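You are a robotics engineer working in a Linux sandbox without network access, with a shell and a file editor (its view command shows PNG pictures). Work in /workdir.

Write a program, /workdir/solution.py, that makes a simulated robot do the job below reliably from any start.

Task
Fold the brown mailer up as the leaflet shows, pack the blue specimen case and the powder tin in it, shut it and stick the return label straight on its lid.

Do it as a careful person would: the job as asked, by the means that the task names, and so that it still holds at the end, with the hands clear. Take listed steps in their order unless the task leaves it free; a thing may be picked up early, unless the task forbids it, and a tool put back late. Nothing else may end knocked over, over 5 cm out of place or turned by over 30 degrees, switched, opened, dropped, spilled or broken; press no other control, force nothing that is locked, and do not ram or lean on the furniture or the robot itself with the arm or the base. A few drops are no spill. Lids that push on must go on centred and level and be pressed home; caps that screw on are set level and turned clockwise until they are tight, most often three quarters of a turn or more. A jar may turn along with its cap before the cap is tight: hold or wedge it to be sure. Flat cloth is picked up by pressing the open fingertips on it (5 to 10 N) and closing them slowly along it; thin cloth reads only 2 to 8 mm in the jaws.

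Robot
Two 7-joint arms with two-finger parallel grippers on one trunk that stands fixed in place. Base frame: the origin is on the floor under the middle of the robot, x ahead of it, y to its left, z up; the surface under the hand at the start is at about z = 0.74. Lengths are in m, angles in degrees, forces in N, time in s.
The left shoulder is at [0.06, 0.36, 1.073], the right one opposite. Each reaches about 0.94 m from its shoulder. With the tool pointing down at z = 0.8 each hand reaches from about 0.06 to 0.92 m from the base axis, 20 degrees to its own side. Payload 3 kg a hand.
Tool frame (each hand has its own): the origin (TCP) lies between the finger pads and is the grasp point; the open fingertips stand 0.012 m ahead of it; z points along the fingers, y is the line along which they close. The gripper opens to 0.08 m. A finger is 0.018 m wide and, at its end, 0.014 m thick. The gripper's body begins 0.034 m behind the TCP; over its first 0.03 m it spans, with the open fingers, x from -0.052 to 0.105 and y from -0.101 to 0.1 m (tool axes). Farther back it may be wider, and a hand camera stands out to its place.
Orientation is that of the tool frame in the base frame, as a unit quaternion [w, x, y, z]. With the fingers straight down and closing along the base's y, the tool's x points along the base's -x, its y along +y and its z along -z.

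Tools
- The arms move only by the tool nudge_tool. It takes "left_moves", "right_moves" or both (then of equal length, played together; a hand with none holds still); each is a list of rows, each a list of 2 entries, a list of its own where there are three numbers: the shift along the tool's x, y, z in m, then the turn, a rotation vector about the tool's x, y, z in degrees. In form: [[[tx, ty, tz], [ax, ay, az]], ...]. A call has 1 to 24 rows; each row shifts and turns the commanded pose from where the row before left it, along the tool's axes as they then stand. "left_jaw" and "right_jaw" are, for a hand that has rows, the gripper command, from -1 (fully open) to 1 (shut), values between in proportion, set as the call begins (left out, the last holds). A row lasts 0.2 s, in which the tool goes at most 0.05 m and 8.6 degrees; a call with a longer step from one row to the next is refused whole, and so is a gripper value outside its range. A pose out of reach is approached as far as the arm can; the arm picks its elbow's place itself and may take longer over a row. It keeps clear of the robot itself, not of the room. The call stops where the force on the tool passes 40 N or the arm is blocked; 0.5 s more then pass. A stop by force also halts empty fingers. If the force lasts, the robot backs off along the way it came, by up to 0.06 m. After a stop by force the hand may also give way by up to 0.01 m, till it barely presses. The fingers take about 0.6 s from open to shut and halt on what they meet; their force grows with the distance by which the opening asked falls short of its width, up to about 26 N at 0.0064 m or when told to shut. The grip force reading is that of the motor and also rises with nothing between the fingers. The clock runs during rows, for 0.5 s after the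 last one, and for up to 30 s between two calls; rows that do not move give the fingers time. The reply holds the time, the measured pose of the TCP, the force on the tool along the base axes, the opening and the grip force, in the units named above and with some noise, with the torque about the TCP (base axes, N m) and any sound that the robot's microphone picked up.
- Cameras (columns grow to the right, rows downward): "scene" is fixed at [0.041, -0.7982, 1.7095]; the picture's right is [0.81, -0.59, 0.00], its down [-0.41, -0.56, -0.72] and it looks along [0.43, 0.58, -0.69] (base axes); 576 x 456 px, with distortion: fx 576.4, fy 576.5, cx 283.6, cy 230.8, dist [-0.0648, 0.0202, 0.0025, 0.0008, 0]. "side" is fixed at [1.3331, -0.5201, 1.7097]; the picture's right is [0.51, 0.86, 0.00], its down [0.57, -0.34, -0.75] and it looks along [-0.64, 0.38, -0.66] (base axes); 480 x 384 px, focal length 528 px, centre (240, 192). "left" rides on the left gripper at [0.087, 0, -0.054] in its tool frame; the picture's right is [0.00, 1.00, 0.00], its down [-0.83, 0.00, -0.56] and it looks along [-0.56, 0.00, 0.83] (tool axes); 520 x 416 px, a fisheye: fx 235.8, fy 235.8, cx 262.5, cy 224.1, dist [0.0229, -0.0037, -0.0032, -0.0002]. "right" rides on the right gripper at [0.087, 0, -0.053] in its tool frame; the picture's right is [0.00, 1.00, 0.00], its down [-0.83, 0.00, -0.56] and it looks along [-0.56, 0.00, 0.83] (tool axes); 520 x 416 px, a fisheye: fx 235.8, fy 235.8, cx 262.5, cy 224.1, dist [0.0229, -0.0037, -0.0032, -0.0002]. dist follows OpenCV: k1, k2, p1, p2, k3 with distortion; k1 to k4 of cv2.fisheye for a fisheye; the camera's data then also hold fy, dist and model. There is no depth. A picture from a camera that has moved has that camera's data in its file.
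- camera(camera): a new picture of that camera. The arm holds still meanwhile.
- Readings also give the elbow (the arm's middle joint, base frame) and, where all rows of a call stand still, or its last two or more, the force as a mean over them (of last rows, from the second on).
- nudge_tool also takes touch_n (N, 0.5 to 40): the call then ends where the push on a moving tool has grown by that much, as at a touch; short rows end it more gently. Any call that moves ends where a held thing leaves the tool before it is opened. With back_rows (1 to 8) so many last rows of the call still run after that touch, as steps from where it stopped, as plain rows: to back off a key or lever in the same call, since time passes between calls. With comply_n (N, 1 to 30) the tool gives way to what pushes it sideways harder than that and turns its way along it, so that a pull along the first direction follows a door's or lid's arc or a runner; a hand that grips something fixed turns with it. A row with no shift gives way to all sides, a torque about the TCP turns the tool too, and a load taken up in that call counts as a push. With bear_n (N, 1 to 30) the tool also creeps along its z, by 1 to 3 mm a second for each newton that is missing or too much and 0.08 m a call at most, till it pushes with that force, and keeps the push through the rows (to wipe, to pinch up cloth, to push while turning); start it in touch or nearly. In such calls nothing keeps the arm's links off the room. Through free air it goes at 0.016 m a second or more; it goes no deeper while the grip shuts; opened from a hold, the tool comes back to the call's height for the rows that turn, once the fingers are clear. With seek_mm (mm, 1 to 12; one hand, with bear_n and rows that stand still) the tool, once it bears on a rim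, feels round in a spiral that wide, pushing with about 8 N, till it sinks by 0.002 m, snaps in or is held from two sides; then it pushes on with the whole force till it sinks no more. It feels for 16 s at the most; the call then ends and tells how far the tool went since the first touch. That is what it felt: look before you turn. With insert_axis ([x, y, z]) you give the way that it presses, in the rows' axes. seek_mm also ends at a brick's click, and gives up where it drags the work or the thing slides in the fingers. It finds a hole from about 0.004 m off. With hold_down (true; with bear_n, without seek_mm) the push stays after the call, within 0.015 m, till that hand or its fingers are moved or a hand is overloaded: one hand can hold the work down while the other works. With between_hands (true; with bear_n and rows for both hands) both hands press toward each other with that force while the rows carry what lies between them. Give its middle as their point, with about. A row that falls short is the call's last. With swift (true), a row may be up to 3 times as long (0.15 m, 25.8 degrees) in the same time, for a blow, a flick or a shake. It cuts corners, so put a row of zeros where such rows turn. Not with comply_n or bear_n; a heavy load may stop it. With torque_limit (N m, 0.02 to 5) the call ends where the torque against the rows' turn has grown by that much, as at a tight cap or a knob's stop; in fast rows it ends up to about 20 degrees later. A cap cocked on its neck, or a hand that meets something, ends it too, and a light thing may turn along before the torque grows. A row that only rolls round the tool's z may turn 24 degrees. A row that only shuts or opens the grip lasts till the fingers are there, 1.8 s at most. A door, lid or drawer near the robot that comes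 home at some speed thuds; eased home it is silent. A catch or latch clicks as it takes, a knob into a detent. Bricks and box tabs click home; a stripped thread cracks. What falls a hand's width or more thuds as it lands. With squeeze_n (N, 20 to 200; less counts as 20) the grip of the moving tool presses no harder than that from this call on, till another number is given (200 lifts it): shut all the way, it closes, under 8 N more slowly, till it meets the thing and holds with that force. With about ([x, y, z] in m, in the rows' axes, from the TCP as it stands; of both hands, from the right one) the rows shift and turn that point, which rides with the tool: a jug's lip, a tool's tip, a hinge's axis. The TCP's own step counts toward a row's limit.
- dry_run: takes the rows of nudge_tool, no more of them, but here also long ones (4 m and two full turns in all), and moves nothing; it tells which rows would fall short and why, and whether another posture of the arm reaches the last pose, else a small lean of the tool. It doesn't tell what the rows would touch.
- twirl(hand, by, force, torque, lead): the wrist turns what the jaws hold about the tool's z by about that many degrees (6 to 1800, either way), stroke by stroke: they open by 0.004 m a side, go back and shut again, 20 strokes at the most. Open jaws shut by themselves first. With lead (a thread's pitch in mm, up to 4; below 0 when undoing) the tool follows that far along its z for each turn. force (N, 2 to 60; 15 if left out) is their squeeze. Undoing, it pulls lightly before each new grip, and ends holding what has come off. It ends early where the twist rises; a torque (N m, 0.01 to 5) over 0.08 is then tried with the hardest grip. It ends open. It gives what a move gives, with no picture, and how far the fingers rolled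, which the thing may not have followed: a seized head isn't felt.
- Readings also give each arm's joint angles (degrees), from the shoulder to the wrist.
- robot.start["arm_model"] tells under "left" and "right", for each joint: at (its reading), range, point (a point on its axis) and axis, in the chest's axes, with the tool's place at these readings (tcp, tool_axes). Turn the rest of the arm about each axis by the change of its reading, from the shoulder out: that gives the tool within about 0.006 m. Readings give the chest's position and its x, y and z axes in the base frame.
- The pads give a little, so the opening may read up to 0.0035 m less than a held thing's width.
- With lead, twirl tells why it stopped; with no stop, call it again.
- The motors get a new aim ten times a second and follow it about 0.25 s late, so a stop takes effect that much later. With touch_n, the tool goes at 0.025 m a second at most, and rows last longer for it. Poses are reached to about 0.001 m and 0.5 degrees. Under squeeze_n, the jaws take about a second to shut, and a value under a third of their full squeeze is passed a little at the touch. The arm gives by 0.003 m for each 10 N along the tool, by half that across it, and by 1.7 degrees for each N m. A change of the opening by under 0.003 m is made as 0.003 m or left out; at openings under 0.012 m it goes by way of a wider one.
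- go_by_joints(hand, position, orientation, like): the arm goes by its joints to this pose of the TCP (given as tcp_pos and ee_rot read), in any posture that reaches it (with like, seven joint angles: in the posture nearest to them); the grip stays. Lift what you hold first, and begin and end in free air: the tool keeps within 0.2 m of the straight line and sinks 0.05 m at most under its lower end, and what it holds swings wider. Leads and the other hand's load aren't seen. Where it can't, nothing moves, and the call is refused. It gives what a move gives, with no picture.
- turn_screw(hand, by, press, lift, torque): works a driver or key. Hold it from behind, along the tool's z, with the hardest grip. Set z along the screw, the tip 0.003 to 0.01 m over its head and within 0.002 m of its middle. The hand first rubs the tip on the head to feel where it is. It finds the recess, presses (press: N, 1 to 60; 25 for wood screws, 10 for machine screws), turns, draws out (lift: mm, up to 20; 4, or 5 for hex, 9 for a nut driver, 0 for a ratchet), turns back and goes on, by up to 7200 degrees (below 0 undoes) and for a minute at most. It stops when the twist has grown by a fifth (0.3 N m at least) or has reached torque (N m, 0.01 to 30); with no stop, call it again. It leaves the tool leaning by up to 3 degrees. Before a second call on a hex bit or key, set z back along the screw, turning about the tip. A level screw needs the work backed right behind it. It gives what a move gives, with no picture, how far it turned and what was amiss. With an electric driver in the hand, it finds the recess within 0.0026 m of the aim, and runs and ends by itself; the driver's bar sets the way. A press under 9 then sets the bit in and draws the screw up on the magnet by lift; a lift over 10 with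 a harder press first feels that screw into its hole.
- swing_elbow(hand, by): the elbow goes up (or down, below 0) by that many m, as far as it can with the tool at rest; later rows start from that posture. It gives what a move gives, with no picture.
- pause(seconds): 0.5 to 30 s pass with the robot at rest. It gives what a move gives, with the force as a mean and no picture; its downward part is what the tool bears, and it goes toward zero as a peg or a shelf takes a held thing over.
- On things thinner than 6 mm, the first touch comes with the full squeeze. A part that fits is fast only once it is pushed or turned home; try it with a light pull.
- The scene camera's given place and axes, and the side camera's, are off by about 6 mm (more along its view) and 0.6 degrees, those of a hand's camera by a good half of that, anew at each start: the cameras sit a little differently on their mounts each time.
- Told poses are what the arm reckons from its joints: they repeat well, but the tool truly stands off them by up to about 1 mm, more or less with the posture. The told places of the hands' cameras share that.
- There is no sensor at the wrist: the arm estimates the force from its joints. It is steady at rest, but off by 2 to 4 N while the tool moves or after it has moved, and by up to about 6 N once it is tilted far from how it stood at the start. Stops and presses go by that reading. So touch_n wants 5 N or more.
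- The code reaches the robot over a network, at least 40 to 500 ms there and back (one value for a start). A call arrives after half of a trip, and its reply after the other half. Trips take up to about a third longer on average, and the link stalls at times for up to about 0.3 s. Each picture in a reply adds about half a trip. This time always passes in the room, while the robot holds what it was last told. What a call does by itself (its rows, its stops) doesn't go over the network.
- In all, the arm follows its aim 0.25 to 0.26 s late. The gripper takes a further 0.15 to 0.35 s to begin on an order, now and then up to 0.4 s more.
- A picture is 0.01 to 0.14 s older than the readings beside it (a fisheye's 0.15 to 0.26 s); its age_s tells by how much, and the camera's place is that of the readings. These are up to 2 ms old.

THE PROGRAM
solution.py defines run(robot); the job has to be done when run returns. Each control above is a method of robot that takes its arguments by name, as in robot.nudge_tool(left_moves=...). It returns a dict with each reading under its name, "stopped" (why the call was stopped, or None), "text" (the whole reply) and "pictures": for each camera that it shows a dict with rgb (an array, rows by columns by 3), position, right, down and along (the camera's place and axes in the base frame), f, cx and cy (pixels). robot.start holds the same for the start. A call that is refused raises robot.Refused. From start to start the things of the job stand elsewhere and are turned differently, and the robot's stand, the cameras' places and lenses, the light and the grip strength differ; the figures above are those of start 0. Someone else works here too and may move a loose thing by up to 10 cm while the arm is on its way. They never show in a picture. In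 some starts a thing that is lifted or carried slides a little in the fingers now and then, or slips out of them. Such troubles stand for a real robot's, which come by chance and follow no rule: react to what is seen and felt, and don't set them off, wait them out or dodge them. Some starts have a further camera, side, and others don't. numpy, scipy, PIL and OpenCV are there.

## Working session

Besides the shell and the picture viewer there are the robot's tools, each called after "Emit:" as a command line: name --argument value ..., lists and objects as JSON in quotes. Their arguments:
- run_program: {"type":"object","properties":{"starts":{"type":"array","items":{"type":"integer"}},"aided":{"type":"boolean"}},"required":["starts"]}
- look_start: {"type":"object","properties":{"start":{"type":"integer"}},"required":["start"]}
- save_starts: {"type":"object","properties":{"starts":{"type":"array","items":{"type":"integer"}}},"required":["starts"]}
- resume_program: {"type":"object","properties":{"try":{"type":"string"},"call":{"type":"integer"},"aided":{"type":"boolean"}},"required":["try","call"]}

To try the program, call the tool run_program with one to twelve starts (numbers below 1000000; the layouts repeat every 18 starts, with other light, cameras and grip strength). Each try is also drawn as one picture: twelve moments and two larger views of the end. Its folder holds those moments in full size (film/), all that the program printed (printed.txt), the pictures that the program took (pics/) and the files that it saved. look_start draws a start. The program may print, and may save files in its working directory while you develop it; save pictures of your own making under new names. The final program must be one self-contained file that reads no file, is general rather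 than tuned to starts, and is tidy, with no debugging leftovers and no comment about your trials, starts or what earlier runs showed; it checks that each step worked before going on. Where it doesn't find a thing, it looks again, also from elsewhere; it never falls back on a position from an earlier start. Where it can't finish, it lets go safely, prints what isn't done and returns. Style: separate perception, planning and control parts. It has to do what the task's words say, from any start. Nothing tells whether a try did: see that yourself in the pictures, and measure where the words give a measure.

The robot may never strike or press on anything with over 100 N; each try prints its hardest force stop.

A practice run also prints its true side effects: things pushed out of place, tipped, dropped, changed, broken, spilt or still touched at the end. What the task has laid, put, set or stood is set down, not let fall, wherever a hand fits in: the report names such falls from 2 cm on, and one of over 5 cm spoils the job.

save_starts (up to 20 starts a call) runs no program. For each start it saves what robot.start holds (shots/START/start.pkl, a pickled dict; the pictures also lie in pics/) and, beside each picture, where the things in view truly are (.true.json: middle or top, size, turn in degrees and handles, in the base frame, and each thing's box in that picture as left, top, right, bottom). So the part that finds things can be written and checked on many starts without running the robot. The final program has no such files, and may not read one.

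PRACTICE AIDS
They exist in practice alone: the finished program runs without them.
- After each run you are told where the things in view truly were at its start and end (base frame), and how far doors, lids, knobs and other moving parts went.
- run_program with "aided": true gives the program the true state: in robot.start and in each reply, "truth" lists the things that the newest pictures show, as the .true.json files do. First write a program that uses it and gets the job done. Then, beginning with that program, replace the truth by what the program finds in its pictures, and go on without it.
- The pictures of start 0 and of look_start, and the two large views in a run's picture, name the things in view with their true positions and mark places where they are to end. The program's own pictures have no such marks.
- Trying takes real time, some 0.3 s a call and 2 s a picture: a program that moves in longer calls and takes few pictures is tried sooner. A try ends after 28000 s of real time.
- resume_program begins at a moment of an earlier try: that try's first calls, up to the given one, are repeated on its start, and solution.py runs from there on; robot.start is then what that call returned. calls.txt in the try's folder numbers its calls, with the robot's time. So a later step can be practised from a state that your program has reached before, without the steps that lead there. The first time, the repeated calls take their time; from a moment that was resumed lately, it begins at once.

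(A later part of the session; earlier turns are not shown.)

```bash
cd /workdir; cat dev/p_job.py
```

```text
def swung(box, pose, u, by):
    """A pose turned about the crease at u; above 0 it goes toward the lid."""
    spin = box.axes @ turn('y', by) @ box.axes.T
    hinge = box.point(u, 0, MID)
    return hinge + spin @ (pose[0] - hinge), spin @ pose[1]


def carried(pose, old, new, share=1.0):
    """A pose that rides with a frame for this share of the way from old to new."""
    frame = Frame(*[a + share * (b - a) for a, b in ((old.x, new.x), (old.y, new.y), (old.yaw, new.yaw))])
    return frame.points(old.local(pose[0])), frame.axes @ old.axes.T @ pose[1]


def home(site, side, axes=None):
    return site.pose(90, 245 * side, 180, attitude(0, 0, -90 * side) if axes is None else axes)


def choose_site(edge, case, tin, label):
    """The place at the table's edge that is midway between the feeder and the things to be packed."""
    y = (label.moved(-16, 60).y + min(case.y - 42, tin.y + 40)) / 2 + 5
    return edge.moved(max(50, 448 - edge.x), y)


class Job:
    def __init__(self, robot):
        self.rig = Rig(robot)
        self.left, self.right = self.rig.hand[LEFT], self.rig.hand[RIGHT]
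        self.state, self.things, self.site = {}, {}, None

    @property
    def box(self):
        return Frame(self.state['x'], self.state['y'], self.state['yaw'])

    @property
    def stand(self):
        return Frame(self.state['x'], self.state['y'])

    def expect(self, box=None, **folds):
        self.state.update({name.replace('_', ' '): angle for name, angle in folds.items()})
        if box:
            self.state.update(x=box.x, y=box.y, yaw=box.yaw)

    def park(self, side, *way, **options):
        """Takes a hand out along the way to its place beside the mailer."""
        hand = self.rig.hand[side]
        hand.move(*way, home(self.stand, side, (way[-1] if way else hand.start)[1]), unload=True, **options)

    def ready(self, side, axes=None, twist=0):
        """Puts a hand beside the mailer in the attitude and posture in which it is to begin."""
        hand, stand = self.rig.hand[side], self.stand
        if hand.miss(home(stand, side)) > 80:
            self.park(side)
        hand.fly(home(stand, side, axes), twist)
        return hand

    def survey(self):
        start = self.rig.robot.start['pictures']
        views = [View(start[hand.name], hand.pose, hand.side, hand.mount) for hand in (self.left, self.right)]
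        guess = search_blank(views)
        middle = Frame(**guess).moved(50, 0, -guess['yaw'])
        self.left.fly(home(middle.moved(-130, 70), LEFT))
        for hand in (self.right, self.left):
            for yaw in (45, -135, -90):
                axes = attitude(0, 0, yaw * hand.side)
                hand.fly(middle.pose(0, 0, 235, axes, (-15, 0, TIP)))
                views.append(hand.view())
            hand.fly(home(middle.moved(-130, 70 * hand.side), hand.side))
            views.append(hand.view())
        self.state, mounts, agreement = fit_mailer(views, guess, {'x': 20, 'y': 20, 'yaw': 5}, calibrate=True)
        for side, mount in mounts.items():
            self.rig.hand[side].mount[:] = mount
        self.seen('survey', views, guess, agreement)
        self.edge = find_table_edge(views)
        for name, side in (('case', LEFT), ('tin', LEFT), ('label', RIGHT)):
            self.things[name] = find_thing([view for view in views if view.side == side][::4], name,
                                           (self.edge.x + 210, middle.y + 350 * side), (170, 200))
        self.site = choose_site(self.edge, **self.things)
        self.mark('survey')

    def locate(self, side, twist=0):
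        """Looks at the mailer and brings its state up to date."""
        hand = self.ready(side, twist=twist)
        stand = self.stand
        views = []
        for u, v, z, yaw in ((25, 110, 240, -90), (-40, 130, 280, -50), (60, 150, 280, -120)):
            hand.move(stand.pose(u, v * side, z, attitude(0, 10 * side, yaw * side)), opening=80, unload=True)
            views.append(hand.view())
            state, agreement = find_mailer(views, self.state)
            if agreement > 0.6:
                guess, self.state = self.state, state
                self.seen('locate', views, guess, agreement)
                return self.box
            self.seen('lost', views, self.state, agreement)
        raise Trouble('the mailer does not look as it should')

    def drag(self, box, site):
        """Slides the flat blank toward the site under two fingertips, which slip a little on it."""
        hand = self.left
        axes = attitude(0, 0, -60)
        hand.move(box.pose(50, 0, 60, axes))
        hand.move(box.pose(50, 0, 12, axes), speed=100)
        hand.press(14)
        held = hand.start
        aside = Frame(box.x, site.y, box.yaw)
        goal = Frame(site.x + 0.15 * (site.x - box.x), site.y, site.yaw + 0.35 * (site.yaw - box.yaw))
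        way = [carried(held, box, aside)]
        way += [carried(way[0], aside, goal, share) for share in np.linspace(0, 1, 6)[1:]]
        hand.slide(*way)
        hand.move(hand.raised(120), unload=True); self.mark('drag')
        self.expect(site)

    def take_front_wall(self):
        """Slides the blank till its front wall overhangs the table, grips that and sets the blank square."""
        left, right, site = self.left, self.right, self.site
        brink = self.edge.moved(50, site.y)
        for _ in range(9):
            box = self.locate(LEFT)
            u, v, _ = brink.local(box.point(-88, -55))
            if abs(u + 88) < 22 and abs(v + 55) < 35 and abs(box.yaw - site.yaw) < 12:
                break
            self.drag(box, brink)
        else:
            raise Trouble('the blank did not come to the edge of the table')
        self.ready(LEFT, twist=45)
        self.ready(RIGHT, twist=55)
        axes = attitude(-55, 0, 90)
        at = lambda u, z: box.pose(-HALF - 45 * cos(35) + u, -55, MID + 45 * sin(35) + z, axes, (0, 0, 0))
        right.move(box.pose(40, -55, 140, attitude(0, 0, 90)), box.pose(-60, -55, 80, attitude(-25, 0, 90)), at(-30, 20), opening=80)
        left.move(box.pose(150, 0, 60, attitude(0, 0, -90)))
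        left.move(box.pose(150, 0, 12, attitude(0, 0, -90)), speed=100)
        left.press(12)
        right.move(at(-30, -10), at(0, -5), at(0, 0), speed=100)
        right.grip(); self.mark('grip')
        left.move(left.raised(120), unload=True)
        right.move(*[carried(right.start, box, site, share) for share in np.linspace(0, 1, 4)[1:]], speed=100)
        self.expect(site, front_wall=32); self.mark('placed')

    def back_wall(self):
        left, right = self.left, self.right
        box = self.locate(LEFT, 45)
        hold = attitude(20, 0, -179)
        self.ready(LEFT, hold, 65).move(box.pose(178, 82, 80, hold), opening=60)
        left.move(box.pose(178, 82, 12, hold, (9, 0, TIP)), speed=100)
        left.press(20); self.mark('hold')
        held = right.start

        def way(first, last):
            return [swung(box, swung(box, (held[0] + box.axes[:, 0] * 0.005 * min(1, a / 60), held[1]), -HALF, min(0, 60 - a)),
                          HALF, a) for a in sweep(first, last, 6)]
        right.move(*way(0, 130), speed=100)
        right.move(*way(130, 142), speed=25); self.rig.wait(2); self.mark('143')
        right.move(*way(142, 80), speed=100); self.mark('80')
        left.move(left.backed(50), box.pose(150, 240, 170, hold), home(box, LEFT, hold), unload=True)
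        right.move(*way(80, 0), speed=100); self.mark('0')
        self.expect(back_wall=70, lid=1)

    def front_wall(self):
        left, right = self.left, self.right
        box = self.locate(LEFT, 45)
        hold = attitude(0, 0, -90)
        self.ready(LEFT, hold, 50).move(box.pose(0, 190, 50, hold), opening=60)
        left.move(box.pose(0, 190, 11, hold), speed=100)
        left.press(25); self.mark('hold')
        held = right.start
        right.move(*[swung(box, held, -HALF, a) for a in sweep(0, 53)], speed=100); self.mark('88')
        right.jaws(80)
        right.move(right.shifted((-20, 0, 70)), box.pose(-125, -35, 90), box.pose(-125, -35, 24), unload=True)
        right.jaws(0); self.mark('behind')
        way = [box.pose(-HALF - 48 * cos(a) - 2 * sin(a), -35, MID + 48 * sin(a) - 2 * cos(a), DOWN, (-9, 0, TIP)) for a in sweep(35, 141, 6)]
        right.move(*way[:-4], speed=100)
        right.move(*way[-4:], speed=20); self.rig.wait(2); self.mark('143')
        right.move(*way[-6:5:-2], box.pose(-100, -35, 45), box.pose(-110, -90, 120), speed=120)
        self.park(RIGHT)
        self.park(LEFT, left.raised(120))
        self.expect(front_wall=77); self.mark('free')

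    def hold_front(self, side, lean=35, v=60, z=53, tilt=0):
        box = self.locate(side)
        hand = self.rig.hand[side]
        axes = attitude(-tilt, lean * side, -90 * side)
        grip = box.pose(-HALF - z * sin(tilt), v * side, z, axes, (0, 0, 0))
        above = grip[0] + box.axes @ (-.010, 0, .045), axes
        hand.move(box.pose(-70, 120 * side, 225, axes), (above[0] + (0, 0, .05), axes), above, opening=50)
        hand.move(grip, speed=100)
        hand.grip()
        hand.move(hand.shifted((0, 0, -3)), speed=20); self.mark('holding')
        self.expect(front_wall=90)

    def ears(self, side):
        box = self.box
        axes = attitude(0, 38 * side, 90 * side)
        hand = self.ready(side, axes)

        def at(end, fold, z, radius=38, gap=0):
            off = 1.5 + gap
            u = end * (HALF + (4 if end > 0 else 2) - radius * sin(fold) + off * cos(fold))
            v = side * (EAR_V + radius * cos(fold) + off * sin(fold))
            edge = 40 + 12 * (np.clip((fold - 70) / 40, 0, 1) if end > 0 else np.clip((110 - fold) / 40, 0, 1))
            return box.pose(u, v, z, axes, (9, -side * edge, TIP))
        hand.move(box.pose(-70, 170 * side, 130, axes), at(-1, 0, 50, 38, 25), opening=80, unload=True)
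        way = lambda first, last: [at(-1, a, 35 + max(0, a - 90) * .3) for a in sweep(first, last, 10)]
        hand.move(at(-1, 0, 35, 38, 10), *way(0, 150), speed=100); self.rig.wait(2); self.mark('150')
        hand.move(*way(150, 90), box.pose(-30, 170 * side, 50, axes), at(1, 0, 21, 58, 20), at(1, 0, 21, 38, 20), speed=150)
        hand.move(*[at(1, a, 21) for a in sweep(0, 110, 10)], speed=100); self.mark('110')
        hand.move(at(1, 90, 21), hand.shifted((0, 60 * side, 10)), hand.shifted((-20, 100 * side, 70)), speed=150); self.mark('ears')

    def tuck(self, side, top=155, wall=65, lean=10):
        box = self.box
        hand = self.ready(side, attitude(-lean, 0, 0))

        def at(fold, z=26, gap=0):
            off = 1.5 + gap
            return box.pose(wall - 38 * sin(fold) + off * cos(fold), side * (EAR_V + 38 * cos(fold) + off * sin(fold)), z,
                            attitude(-lean, 0, 0), (9 * np.clip((90 - fold) / 25, -1, 1), -side * 56, TIP))
        hand.move(at(60, 100, 20), at(60, 60, 20), opening=80); self.mark('by')
        hand.move(at(60, gap=20), *[at(a) for a in sweep(60, top, 10)], speed=100); self.rig.wait(2); self.mark('top')
        hand.move(*[at(a) for a in sweep(top, 90, 15)], at(85, gap=15), at(85, 100, 25), speed=150); self.mark('tucked')
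        self.park(side, box.pose(0, 230 * side, 170, attitude(-lean, 0, 0)))
        self.expect(**{f'{SIDES[side]} front ear': 86, f'{SIDES[side]} back ear': 88})

    def let_go(self, side):
        hand = self.rig.hand[side]
        hand.jaws(40)
        self.park(side, hand.raised(120), hand.shifted((30, 160 * side, 90)))
        self.expect(front_wall=80)

    def lift_side(self, side, lean):
        box = self.box
        axes = attitude(0, 45 * side, 90 * side)
        hand, holder = self.ready(side, axes), self.rig.hand[-side]
        at = lambda v, z: box.pose(-36, v * side, z, axes, (9, -side * 47, TIP))
        held = holder.start
        hand.move(at(236, 110), at(236, 60), opening=80)
        holder.move(*[swung(box, held, HALF, a) for a in (6, 12, 18, 24)], speed=100)
        hand.move(at(236, 18), at(202, 18), at(196, 45), speed=120); self.mark('under')
        holder.move(*[swung(box, held, HALF, a) for a in (18, 12, 6, 0)], swung(box, held, -HALF, -lean), speed=80)
        arc = lambda radius, first, last: [at(SIDE + radius * cos(a) + 1.5 * sin(a), radius * sin(a)) for a in sweep(first, last, 10)]
        hand.move(*arc(112, 25, 50), *arc(106, 55, 68), speed=100); self.mark('68')
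        hand.move(*arc(85, 66, 66), *arc(52, 64, 64), speed=100); self.mark('low')
        hand.move(*arc(52, 66, 89), speed=70); self.rig.wait(1.5); self.mark('up')
        hand.move(at(140, 40), at(200, 70), at(220, 130), home(box, side, axes), speed=150); self.mark('back')
        self.expect(**{f'{SIDES[side]} outer wall': 48, f'{SIDES[side]} wall top': 5, f'{SIDES[side]} inner wall': 5})

    def brace(self, roll=0.5):
        hand = self.left
        box = self.locate(LEFT)
        axes = attitude(roll, 86, 90)
        at = lambda u, v, z: box.pose(u, v, z, axes, (-9.2, 0, TIP))
        lean = 90 - self.state['back wall']
        corner = lambda lean: np.array([HALF + 60 * sin(lean) - 23 * cos(lean), 0, MID + 60 * cos(lean) + 23 * sin(lean)])
        u = corner(lean)[0] - 31
        self.ready(LEFT, axes).move(at(0, 190, 110), at(u, 130, 68), at(u, 81.5, 68), opening=45); self.mark('near')
        hand.move(at(u, 81.5, 55), speed=15, touch_n=6); self.mark('touch')
        hand.loaded = True
        down = (hand.pose[1].T @ (0, 0, -1)).tolist()
        way = [hand.shifted(box.axes @ (corner(a) - corner(lean))) for a in np.linspace(lean, 0, 15)]
        self.rig.call('nudge_tool', left_moves=STILL * 3 + hand.rows(way, 100)[0] + STILL * 3, bear_n=14, insert_axis=down); self.mark('drag')
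        self.rig.call('nudge_tool', left_moves=STILL * 9, bear_n=22, insert_axis=down); self.mark('press')

    def roll_side(self, side):
        box = self.box
        hand = self.ready(side, attitude(0, 45 * side))
        at = lambda v, z, lean, opening: box.pose(-12 - max(0, v - 130) / 10, v * side, z, attitude(0, lean * side), (0, side * opening / 2, TIP))
        hand.move(at(255, 110, 45, 55), at(250, 45, 45, 55), opening=55)
        hand.move(at(130, 48, 45, 55), speed=100); self.mark('half')
        hand.move(at(90, 48, 45, 55), speed=60); self.mark('over')
        before = 55
        for v, z, lean, opening in ((90.5, 42, 30, 55), (90.5, 34, 15, 42), (90.5, 28, 6, 28), (90.5, 24, 0, 22)):
            hand.move(at(v, z, lean, opening), opening=before, speed=40)
            before = opening
        self.mark('22')
        for _ in range(5):
            hand.move(at(90, 27, 0, 10), opening=0, speed=6); self.mark('pinch')
            if hand.width < 9.9:
                hand.bear(30); self.mark('bear')
                hand.jaws(20)
                hand.bear(30); self.mark('palm')
                if box.local(hand.tip)[2] < 21:
                    break
            hand.jaws(30)
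            hand.move(at(90, 24, 0, 10), speed=40); self.mark('again')
        else:
            raise Trouble(f'the {hand.name} wall did not lock')
        self.park(side, hand.raised(130), box.pose(-15, 220 * side, 160)); self.mark('rolled')
        self.expect(back_wall=90, **{f'{hand.name} {part}': 90 for part in ('outer wall', 'wall top', 'inner wall')})

    def unbrace(self):
        hand = self.left
        hand.aim = None
        hand.move(hand.shifted((0, 0, 14)), hand.shifted((0, 70, 25)), hand.shifted((0, 110, 70)), unload=True, speed=120); self.mark('unbraced')
        self.park(LEFT)
        self.expect(front_wall=88)

    def find(self, name, side):
        hand = self.rig.hand[side]
        thing = self.things[name]
        hand.move(Frame(thing.x, thing.y).pose(0, 0, 130 + THINGS[name][1], attitude(0, 0, -90 * side), (-15, 0, TIP)), opening=80)
        views = [hand.view()]
        self.things[name] = find_thing(views, name, (thing.x, thing.y), (120, 120))
        self.seen(name, views, None, 0)
        return self.things[name]

    def pack(self, name, v):
        hand = self.left
        box = self.locate(LEFT)
        self.park(LEFT)
        item = self.find(name, LEFT)
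        off = 9 if name == 'case' else 0
        hand.move(item.pose(-off, 0, 100), item.pose(-off, 0, 32))
        hand.move(item.pose(-off, 0, 9), speed=25, touch_n=8)
        hand.grip(); self.mark('picked')
        hand.move(item.pose(-off, 0, 35), box.pose(-20, 240, 40), box.pose(-20, 215, 85), box.pose(-15, v, 85), box.pose(-7, v, 60), unload=True, speed=150)
        hand.move(box.pose(-7, v, 22), speed=50); self.mark('in')
        hand.jaws(hand.width + 5)
        hand.move(box.pose(-7, v, 100), box.pose(-25, v, 130), box.pose(-25, 230, 160), home(box, LEFT, DOWN), speed=150); self.mark('packed')

    def hold_side(self, side):
        """Presses the box to the table by the top of a side wall."""
        box = self.box
        axes = attitude(0, 86 * side, 90 * side)
        hand = self.ready(side, axes)
        at = lambda v, z: box.pose(-7, v * side, z, axes, (-9, 0, TIP))
        hand.move(at(200, 130), at(130, 80), at(83, 76), opening=50, unload=True)
        hand.press(16); self.mark('pressing')

    def wing(self, side):
        box = self.box
        axes = attitude(0, 72 * side, 90 * side)
        hand = self.ready(side, axes)

        def at(fold, radius=42, gap=0):
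            off = 1.5 + gap
            edge = 39 - 14 * np.clip((fold - 75) / 30, 0, 1)
            return box.pose(HALF - radius * sin(fold) + off * cos(fold), side * (76.8 + radius * cos(fold) + off * sin(fold)), 120,
                            axes, (0, side * edge, TIP))
        hand.move(box.pose(100, 170 * side, 150, axes), opening=50, unload=True)
        hand.move(at(0, gap=15), *[at(a) for a in sweep(0, 140, 10)], speed=100); self.mark('140')
        hand.move(box.pose(HALF - 1.5, side * 46, 120, axes), speed=50)
        hand.grip(); self.rig.wait(2); self.mark('pinched')
        self.expect(**{f'{hand.name} wing': 100})

    def leave(self, side):
        hand = self.rig.hand[side]
        if hand.width < 20:
            hand.move(hand.shifted((-26, 0, 0)), opening=80, speed=45)
        else:
            hand.move(hand.shifted((0, 0, 12)), speed=100)
        self.park(side, hand.shifted((0, 50 * side, 5)), hand.shifted((0, 110 * side, 50))); self.mark('left')

    def flap(self, top=130):
        hand = self.ready(LEFT, DOWN)
        box = self.box

        def at(fold, radius=38, gap=0):
            off = 1.5 + gap
            return box.pose(HALF - radius * sin(fold) + off * cos(fold), 76, 164.3 + radius * cos(fold) + off * sin(fold),
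                            DOWN, (9 * np.clip((90 - fold) / 15, -1, 1), 0, TIP))
        hand.move(box.pose(40, 170, 250), at(0, 85, 15), opening=80, unload=True)
        hand.move(at(0, 38, 12), *[at(a) for a in sweep(0, top, 10)], speed=100); self.rig.wait(2); self.mark('flap')
        hand.move(*[at(a, gap=4) for a in sweep(top, 70, 15)], box.pose(0, 76, 240), box.pose(40, 190, 240), speed=150); self.mark('flap')
        self.expect(flap=71)

    def shut(self, opening=44):
        hand = self.ready(RIGHT, twist=20)
        box = self.box

        def at(lid, flap, lean, lift=0):
            """The pose in which one fingertip lies on the lid and the other on the flap, at these angles."""
            along = lambda a: np.array([-sin(a), cos(a)])
            across = np.array([-cos(lean), sin(lean)])
            corner = np.array([HALF, 64.3]) + 100 * along(lid)
            on_lid, on_flap = corner + 1.5 * along(lid - 90), corner + 1.5 * along(lid + flap - 90)
            a, b = np.linalg.solve(np.column_stack([along(lid), along(lid + flap)]), opening * across + on_lid - on_flap)
            u, z = on_lid - a * along(lid) + opening / 2 * across + lift * along(-lean)
            return box.pose(u, -10, z, attitude(lean, 0, 90))
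        keys = np.array([(-5, 74, 33), (20, 72, 24), (35, 92, 6), (45, 112, -8), (58, 116, -16), (68, 112, -20)])
        way = lambda a, b: [at(*key) for key in np.linspace(a, b, 4)[1:]]
        hand.move(box.pose(40, -150, 245, attitude(15, 0, 90)), box.pose(45, -10, 235, attitude(20, 0, 90)), at(*keys[0], 25), opening=opening, unload=True)
        for a, b in zip(keys, keys[1:]):
            hand.move(*way(a, b), speed=50); self.mark('%d/%d' % tuple(b[:2]))
        top = lambda lid, lean: box.pose(HALF - 62 * sin(lid) + 1.5 * cos(lid), -10, 64.3 + 62 * cos(lid) + 1.5 * sin(lid), attitude(lean, 0, 90), (0, -opening / 2, TIP))
        hand.move(top(72, -5), top(80, 0), top(86, 0), speed=40); self.mark('86')
        hand.move(top(90, 0), speed=10)
        hand.bear(12); self.mark('90')
        self.park(RIGHT, hand.raised(150)); self.mark('shut')
        self.expect(lid=91, flap=88)

    def take_label(self):
        hand = self.ready(RIGHT, twist=45)
        feeder = self.things['label']
        bearing = math.degrees(math.atan2(feeder.y + 360, feeder.x - 60))
        self.label_axes = axes = attitude(-55, 0, 90) @ turn('y', np.clip(feeder.yaw - bearing + 24, 0, 42))
        label = self.find('label', RIGHT)
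        at = lambda u, z: label.pose(u, 0, z, axes, (-9, 0, TIP))
        hand.fly(at(-40, 190))
        hand.move(at(-70, 130), at(-55, 85), opening=36)
        hand.move(at(-21, 78), speed=60)
        hand.jaws(0); self.mark('grip')
        hand.move(at(-10, 100), at(8, 135), speed=25)
        hand.move(at(0, 160), speed=50); self.mark('peeled')

    def stick_label(self):
        left, right = self.left, self.right
        box = self.locate(LEFT)
        at = lambda u, z: box.pose(u, 0, z, self.label_axes, (-9, 0, TIP))
        axes = attitude(42, 0, -179)
        self.ready(LEFT, axes, 50)
        left.move(box.pose(110, 0, 130, axes))
        right.move(at(3.7, 160), at(3.7, 130), speed=120)
        self.seen('held', [left.view()], None, 0)
        right.move(*[at(41.5 - 63 * cos(a), 65 + 63 * sin(a)) for a in sweep(53, 14)], speed=30); self.mark('laid')
        self.seen('laid', [left.view()], None, 0)
        left.move(box.pose(50, 0, 100, axes), box.pose(24, 0, 76, axes, (9, 0, TIP)), opening=14, speed=100)
        left.press(10); self.mark('pressed')
        right.jaws(12)
        right.move(right.shifted((-15, 0, 3)), right.shifted((-45, 0, 13)), speed=30); self.mark('back')
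        self.park(LEFT, left.shifted((0, 0, 20)), box.pose(110, 60, 150, axes))
        right.move(box.pose(-70, 0, 130, self.label_axes))
        right.fly(box.pose(-20, -60, 190, attitude(0, 0, 90)))

    def rub_label(self):
        hand, box = self.right, self.box
        axes = attitude(0, 0, 90)
        hand.move(box.pose(0, 0, 75, axes), opening=0)
        for u in (0, 14, 27, -13, -26):
            for v in (0, -22, -11, 11, 22):
                hand.move(box.pose(u, v, 69, axes), speed=100, unload=True)
                hand.press(9)
                hand.move(hand.shifted((0, 0, 6)), speed=100, unload=True)
        hand.move(hand.raised(150), home(box, RIGHT)); self.mark('rubbed')
        self.locate(RIGHT)
        hand.move(home(box, RIGHT))
```

```bash
cd /workdir; cat dev/p_geo.py; cat dev/p_ctl.py
```

```text
"""Folds the mailer, packs the case and the tin in it, shuts it and sticks the label on its lid."""
import math
import re

import cv2
import numpy as np
from scipy import ndimage, optimize
from scipy.spatial.transform import Rotation

# Geometry. Places on the table are in mm, angles in degrees.

TABLE = 0.74
LEFT, RIGHT = 1, -1
SIDES = {LEFT: 'left', RIGHT: 'right'}
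TIP = 12.2
STILL = [[[0, 0, 0], [0, 0, 0]]]
DOWN = np.array([[-1., 0, 0], [0, 1, 0], [0, 0, -1]])


class Trouble(Exception):
    """A step did not work."""


def sin(degrees):
    return math.sin(math.radians(degrees))


def cos(degrees):
    return math.cos(math.radians(degrees))


def turn(axis, degrees):
    c, s = cos(degrees), sin(degrees)
    return np.array({'x': [[1, 0, 0], [0, c, -s], [0, s, c]],
                     'y': [[c, 0, s], [0, 1, 0], [-s, 0, c]],
                     'z': [[c, -s, 0], [s, c, 0], [0, 0, 1]]}[axis])


def sweep(first, last, step=8.0):
    return np.linspace(first, last, int(abs(last - first) / step) + 2)


def attitude(lean_u=0.0, lean_v=0.0, yaw=0.0):
    """Tool axes with the wrist leaning toward +u and +v; at yaw 0 the camera is on the -u side."""
    return turn('y', lean_u) @ turn('x', -lean_v) @ turn('z', yaw) @ DOWN


class Frame:
    """A frame over the table: u ahead, v to the left, z up; `slope` tips u downward."""

    def __init__(self, x, y, yaw=0.0, z=0.0, slope=0.0):
        self.x, self.y, self.yaw = x, y, yaw
        self.origin = np.array([x, y, z]) / 1000 + (0, 0, TABLE)
        self.axes = turn('z', yaw) @ turn('y', slope)

    def points(self, local):
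        return self.origin + np.asarray(local) @ self.axes.T / 1000

    def point(self, u, v, z=0.0):
        return self.points((u, v, z))

    def local(self, point):
        return (np.asarray(point) - self.origin) @ self.axes * 1000

    def moved(self, u, v, yaw=0.0):
        x, y, _ = ROOM.local(self.point(u, v))
        return Frame(x, y, self.yaw + yaw)

    def pose(self, u, v, z, axes=DOWN, at=(0, 0, TIP)):
        """The tool pose that puts the tool's point `at` on (u, v, z)."""
        axes = self.axes @ axes
        return self.point(u, v, z) - axes @ np.array(at) / 1000, axes


ROOM = Frame(0, 0)

# The mailer's frame lies under the middle of its base, with u toward the lid of the flat blank.
HALF, WALL, SIDE, EAR_V, WING_V, LID = 51.5, 62.8, 88.3, 85.0, 76.8, 100.0
MID = 1.5


def rectangle(u0, u1, v0, v1):
    return [(u0, v0), (u1, v0), (u1, v1), (u0, v1)]


# name: (outline of the top, its height, the turns it may lie at)
THINGS = {'case': (rectangle(-38, 38, -24, 24), 18, range(-180, 0, 4)),
          'tin': ([(24 * cos(a), 24 * sin(a)) for a in range(0, 360, 15)], 18, [0]),
          'label': (rectangle(-40, 40, -30, 30), 75.5, range(-60, 61, 4))}


def mailer_panels():
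    """name: (parent, hinge axis, hinge place, sense of folding, outline in the flat blank)"""
    back, top = HALF + WALL, HALF + WALL + LID
    ear = np.array([(55.5, EAR_V), (113.5, EAR_V), (111.5, 108), (99, 132), (60, 132), (55.5, 128)])
    wing = np.array([(118, WING_V), (120, 88), (126, 100), (136, 112), (149, 123), (161, 131), (191, 131), (208, WING_V)])
    panels = {'base': (None, 'x', 0, 0, rectangle(-HALF, HALF, -SIDE, SIDE)),
              'front wall': ('base', 'y', -HALF, 1, rectangle(-back, -HALF, -EAR_V, EAR_V)),
              'back wall': ('base', 'y', HALF, -1, rectangle(HALF, back, -EAR_V, EAR_V)),
              'lid': ('back wall', 'y', back, -1, rectangle(back, top, -77.5, 77.5)),
              'flap': ('lid', 'y', top, -1, [(top, -71), (255, -71), (268, -58), (268, 58), (255, 71), (top, 71)])}
    for side, name in SIDES.items():
        inner = np.array([(-49, 158.1), (49, 158.1), (46.5, 219.3), (-46.5, 219.3)])
        for part, parent, hinge, outline in (
                ('front ear', 'front wall', EAR_V, ear * (-1, 1)),
                ('back ear', 'back wall', EAR_V, ear),
                ('wing', 'lid', WING_V, wing),
                ('outer wall', 'base', SIDE, rectangle(-53, 53, SIDE, 151.4)),
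                ('wall top', f'{name} outer wall', 151.4, rectangle(-49, 49, 151.4, 158.1)),
                ('inner wall', f'{name} wall top', 158.1, inner)):
            panels[f'{name} {part}'] = (parent, 'x', side * hinge, side, np.array(outline) * (1, side))
    return panels


PANELS = mailer_panels()
SLABS = {name: np.array([(u, v, z) for u, v in panel[4] for z in (0, 2 * MID)]) for name, panel in PANELS.items()}


def mailer_corners(state):
    """The corners of each panel in the base frame, for a state of x, y, yaw and fold angles."""
    box = Frame(state['x'], state['y'], state['yaw'])
    placed = {None: (box.axes / 1000, box.origin)}
    corners = []
    for name, (parent, axis, place, sense, _) in PANELS.items():
        axes, origin = placed[parent]
        hinge = np.array((0, place, MID) if axis == 'x' else (place, 0, MID))
        folded = axes @ turn(axis, sense * state.get(name, 0))
        placed[name] = folded, origin + (axes - folded) @ hinge
        corners.append(SLABS[name] @ folded.T + placed[name][1])
    return corners


# Control

class Arm:
    """The joints of an arm, as the robot describes them."""

    def __init__(self, start, side):
        self.model = {key: np.array(value, float) for key, value in start['arm_model'][SIDES[side]].items()}
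        self.chest = np.array(start['chest position']), np.array(start['chest axes']).T

    def tool_pose(self, joints):
        model = self.model
        origin, axes = self.chest
        spins = Rotation.from_rotvec(model['axis'] * (joints - model['at'])[:, None], degrees=True).as_matrix()
        for point, spin in zip(model['point'], spins):
            origin, axes = origin + axes @ (point - spin @ point), axes @ spin
        return origin + axes @ model['tcp'], axes @ model['tool_axes']

    def posture(self, pose, twist):
        """Joint angles that reach the pose with the elbow up and the upper arm twisted outward by `twist`."""
        def misses(joints):
            place, axes = self.tool_pose(joints)
            return np.r_[4 * (place - pose[0]), (axes - pose[1]).ravel(), 0.1 * math.radians(joints[2] - twist)]

        low, high = (self.model['range'] + (8, -8)).T
        low[5] = 8
        return min((optimize.least_squares(misses, (0, 10, twist, 120, 0, 60, roll), bounds=(low, high), max_nfev=40)
                    for roll in (-140, -45, 50)), key=lambda fit: fit.cost).x


class Hand:
    def __init__(self, rig, side):
        self.rig, self.side = rig, side
        self.name = SIDES[side]
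        self.arm = Arm(rig.last, side)
        self.mount = np.zeros(6)
        self.aim = None
        self.loaded = self.carrying = False

    def reading(self, key):
        return self.rig.last[f'{self.name}_{key}']

    @property
    def pose(self):
        w, x, y, z = self.reading('ee_rot')
        return np.array(self.reading('tcp_pos')), Rotation.from_quat([x, y, z, w]).as_matrix()

    @property
    def tip(self):
        place, axes = self.pose
        return place + axes[:, 2] * TIP / 1000

    @property
    def width(self):
        return self.reading('gripper_width') * 1000

    @property
    def force(self):
        return np.array(self.reading('ft_force'))

    @property
    def start(self):
        """Where the next rows begin: under load the commanded pose is not the measured one."""
        return self.aim if self.loaded and self.aim else self.pose

    def lean_and_yaw(self, axes):
        """Splits an attitude so that going between two never winds the wrist past its end."""
        lean = Rotation.align_vectors([-axes[:, 2]], [(0, 0, 1)])[0]
        flat = lean.inv().as_matrix() @ axes @ DOWN
        yaw = math.atan2(flat[1, 0], flat[0, 0])
        if self.side == LEFT and yaw > 0.75 * math.pi:
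            yaw -= 2 * math.pi
        return np.append(lean.as_rotvec(), yaw)

    def rows(self, way, speed):
        place, axes = self.start
        rows, legs = [], []
        for leg, (goal, goal_axes) in enumerate(way):
            first, last = self.lean_and_yaw(axes), self.lean_and_yaw(goal_axes)
            count = max(1, math.ceil(np.linalg.norm(goal - place) * 5000 / speed))
            while True:
                steps = np.linspace(first, last, count + 1)
                turns = (Rotation.from_rotvec(steps[:, :3]) * Rotation.from_rotvec(steps[:, 3:] * (0, 0, 1))
                         * Rotation.from_matrix(DOWN))
                spins = (turns[:-1].inv() * turns[1:]).as_rotvec(degrees=True)
                if np.linalg.norm(spins, axis=1).max() < 8.5:
                    break
                count += 1
            shifts = turns[:-1].inv().apply((goal - place) / count)
            rows += np.stack([shifts, spins], axis=1).tolist()
            legs += [leg] * count
            place, axes = goal, goal_axes
        return rows, legs

    def play(self, way, speed, options):
        rows, legs = self.rows(way, speed)
        self.aim = None
        for first in range(0, len(rows), 24):
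            stop = self.rig.call('nudge_tool', **{f'{self.name}_moves': rows[first:first + 24]}, **options)['stopped']
            if stop and 'touch_n' in options and 'as much as' in stop:
                return True
            if stop and 'left the tool' in stop and not self.carrying:
                row = first + int(re.search(r'row (\d+)', stop)[1]) - 1
                return self.play(way[legs[row]:], speed, options)
            if stop:
                raise Trouble(f'the {self.name} hand was {stop}')
        return False

    def move(self, *way, speed=230, opening=None, unload=False, **options):
        """Goes through the poses at up to `speed` mm/s; tells whether a touch ended the move."""
        if opening is not None:
            options[f'{self.name}_jaw'] = 1 - opening / 40
        if self.play(way, speed, options):
            return True
        self.loaded = self.loaded and not unload
        if not self.loaded and self.miss(way[-1]) > 6:
            self.play(way[-1:], min(speed, 80), {})
        if self.miss(way[-1]) > (15 if self.loaded else 6):
            raise Trouble(f'the {self.name} hand fell {self.miss(way[-1]):.0f} mm short')
        self.aim = way[-1]
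        return False

    def fly(self, pose, twist=0):
        """Goes through free air by the joints, which gives the arm a known posture."""
        x, y, z, w = Rotation.from_matrix(pose[1]).as_quat()
        self.aim, self.loaded = None, False
        self.rig.call('go_by_joints', hand=self.name, position=pose[0].tolist(), orientation=[w, x, y, z],
                      like=self.arm.posture(pose, twist).tolist())

    def slide(self, *way):
        """Moves on while it presses; a stop by force only ends the move early."""
        try:
            self.move(*way, speed=50, bear_n=20)
        except Trouble:
            self.aim = None

    def miss(self, goal):
        return np.linalg.norm(self.pose[0] - goal[0]) * 1000

    def shifted(self, shift):
        place, axes = self.start
        return place + np.array(shift) / 1000, axes

    def backed(self, distance):
        return self.shifted(-distance * self.start[1][:, 2])

    def raised(self, z):
        """The present pose with the TCP at least z mm over the table."""
        return self.shifted((0, 0, max(5, z - (self.start[0][2] - TABLE) * 1000)))

    def view(self):
        self.rig.wait(0.5)
        picture = self.rig.call('camera', camera=self.name)['pictures'][self.name]
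        return View(picture, self.pose, self.side, self.mount)

    def jaws(self, opening, **options):
        self.rig.call('nudge_tool', **{f'{self.name}_moves': STILL * 3, f'{self.name}_jaw': 1 - opening / 40}, **options)

    def grip(self, **options):
        self.jaws(0, **options)
        self.loaded = True

    def bear(self, force, rows=10, **options):
        """Creeps on till it pushes with that force."""
        self.aim = None
        self.rig.call('nudge_tool', **{f'{self.name}_moves': STILL * rows}, bear_n=force, **options)

    def press(self, force, reach=16):
        """Feels its way down and stays pressing with about that force."""
        if not self.move(self.shifted((0, 0, -reach)), speed=15, touch_n=6):
            raise Trouble(f'the {self.name} hand felt nothing under it')
        self.loaded = True
        self.move(self.shifted((0, 0, -max(force - 4, 0) / 3.4)), speed=20)


class Rig:
    def __init__(self, robot):
        self.robot = robot
        self.last = dict(robot.start)
        self.hand = {side: Hand(self, side) for side in (LEFT, RIGHT)}

    def call(self, tool, **arguments):
        reply = getattr(self.robot, tool)(**arguments)
        self.last.update(reply)
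        return reply

    def wait(self, seconds):
        self.call('pause', seconds=seconds)
```

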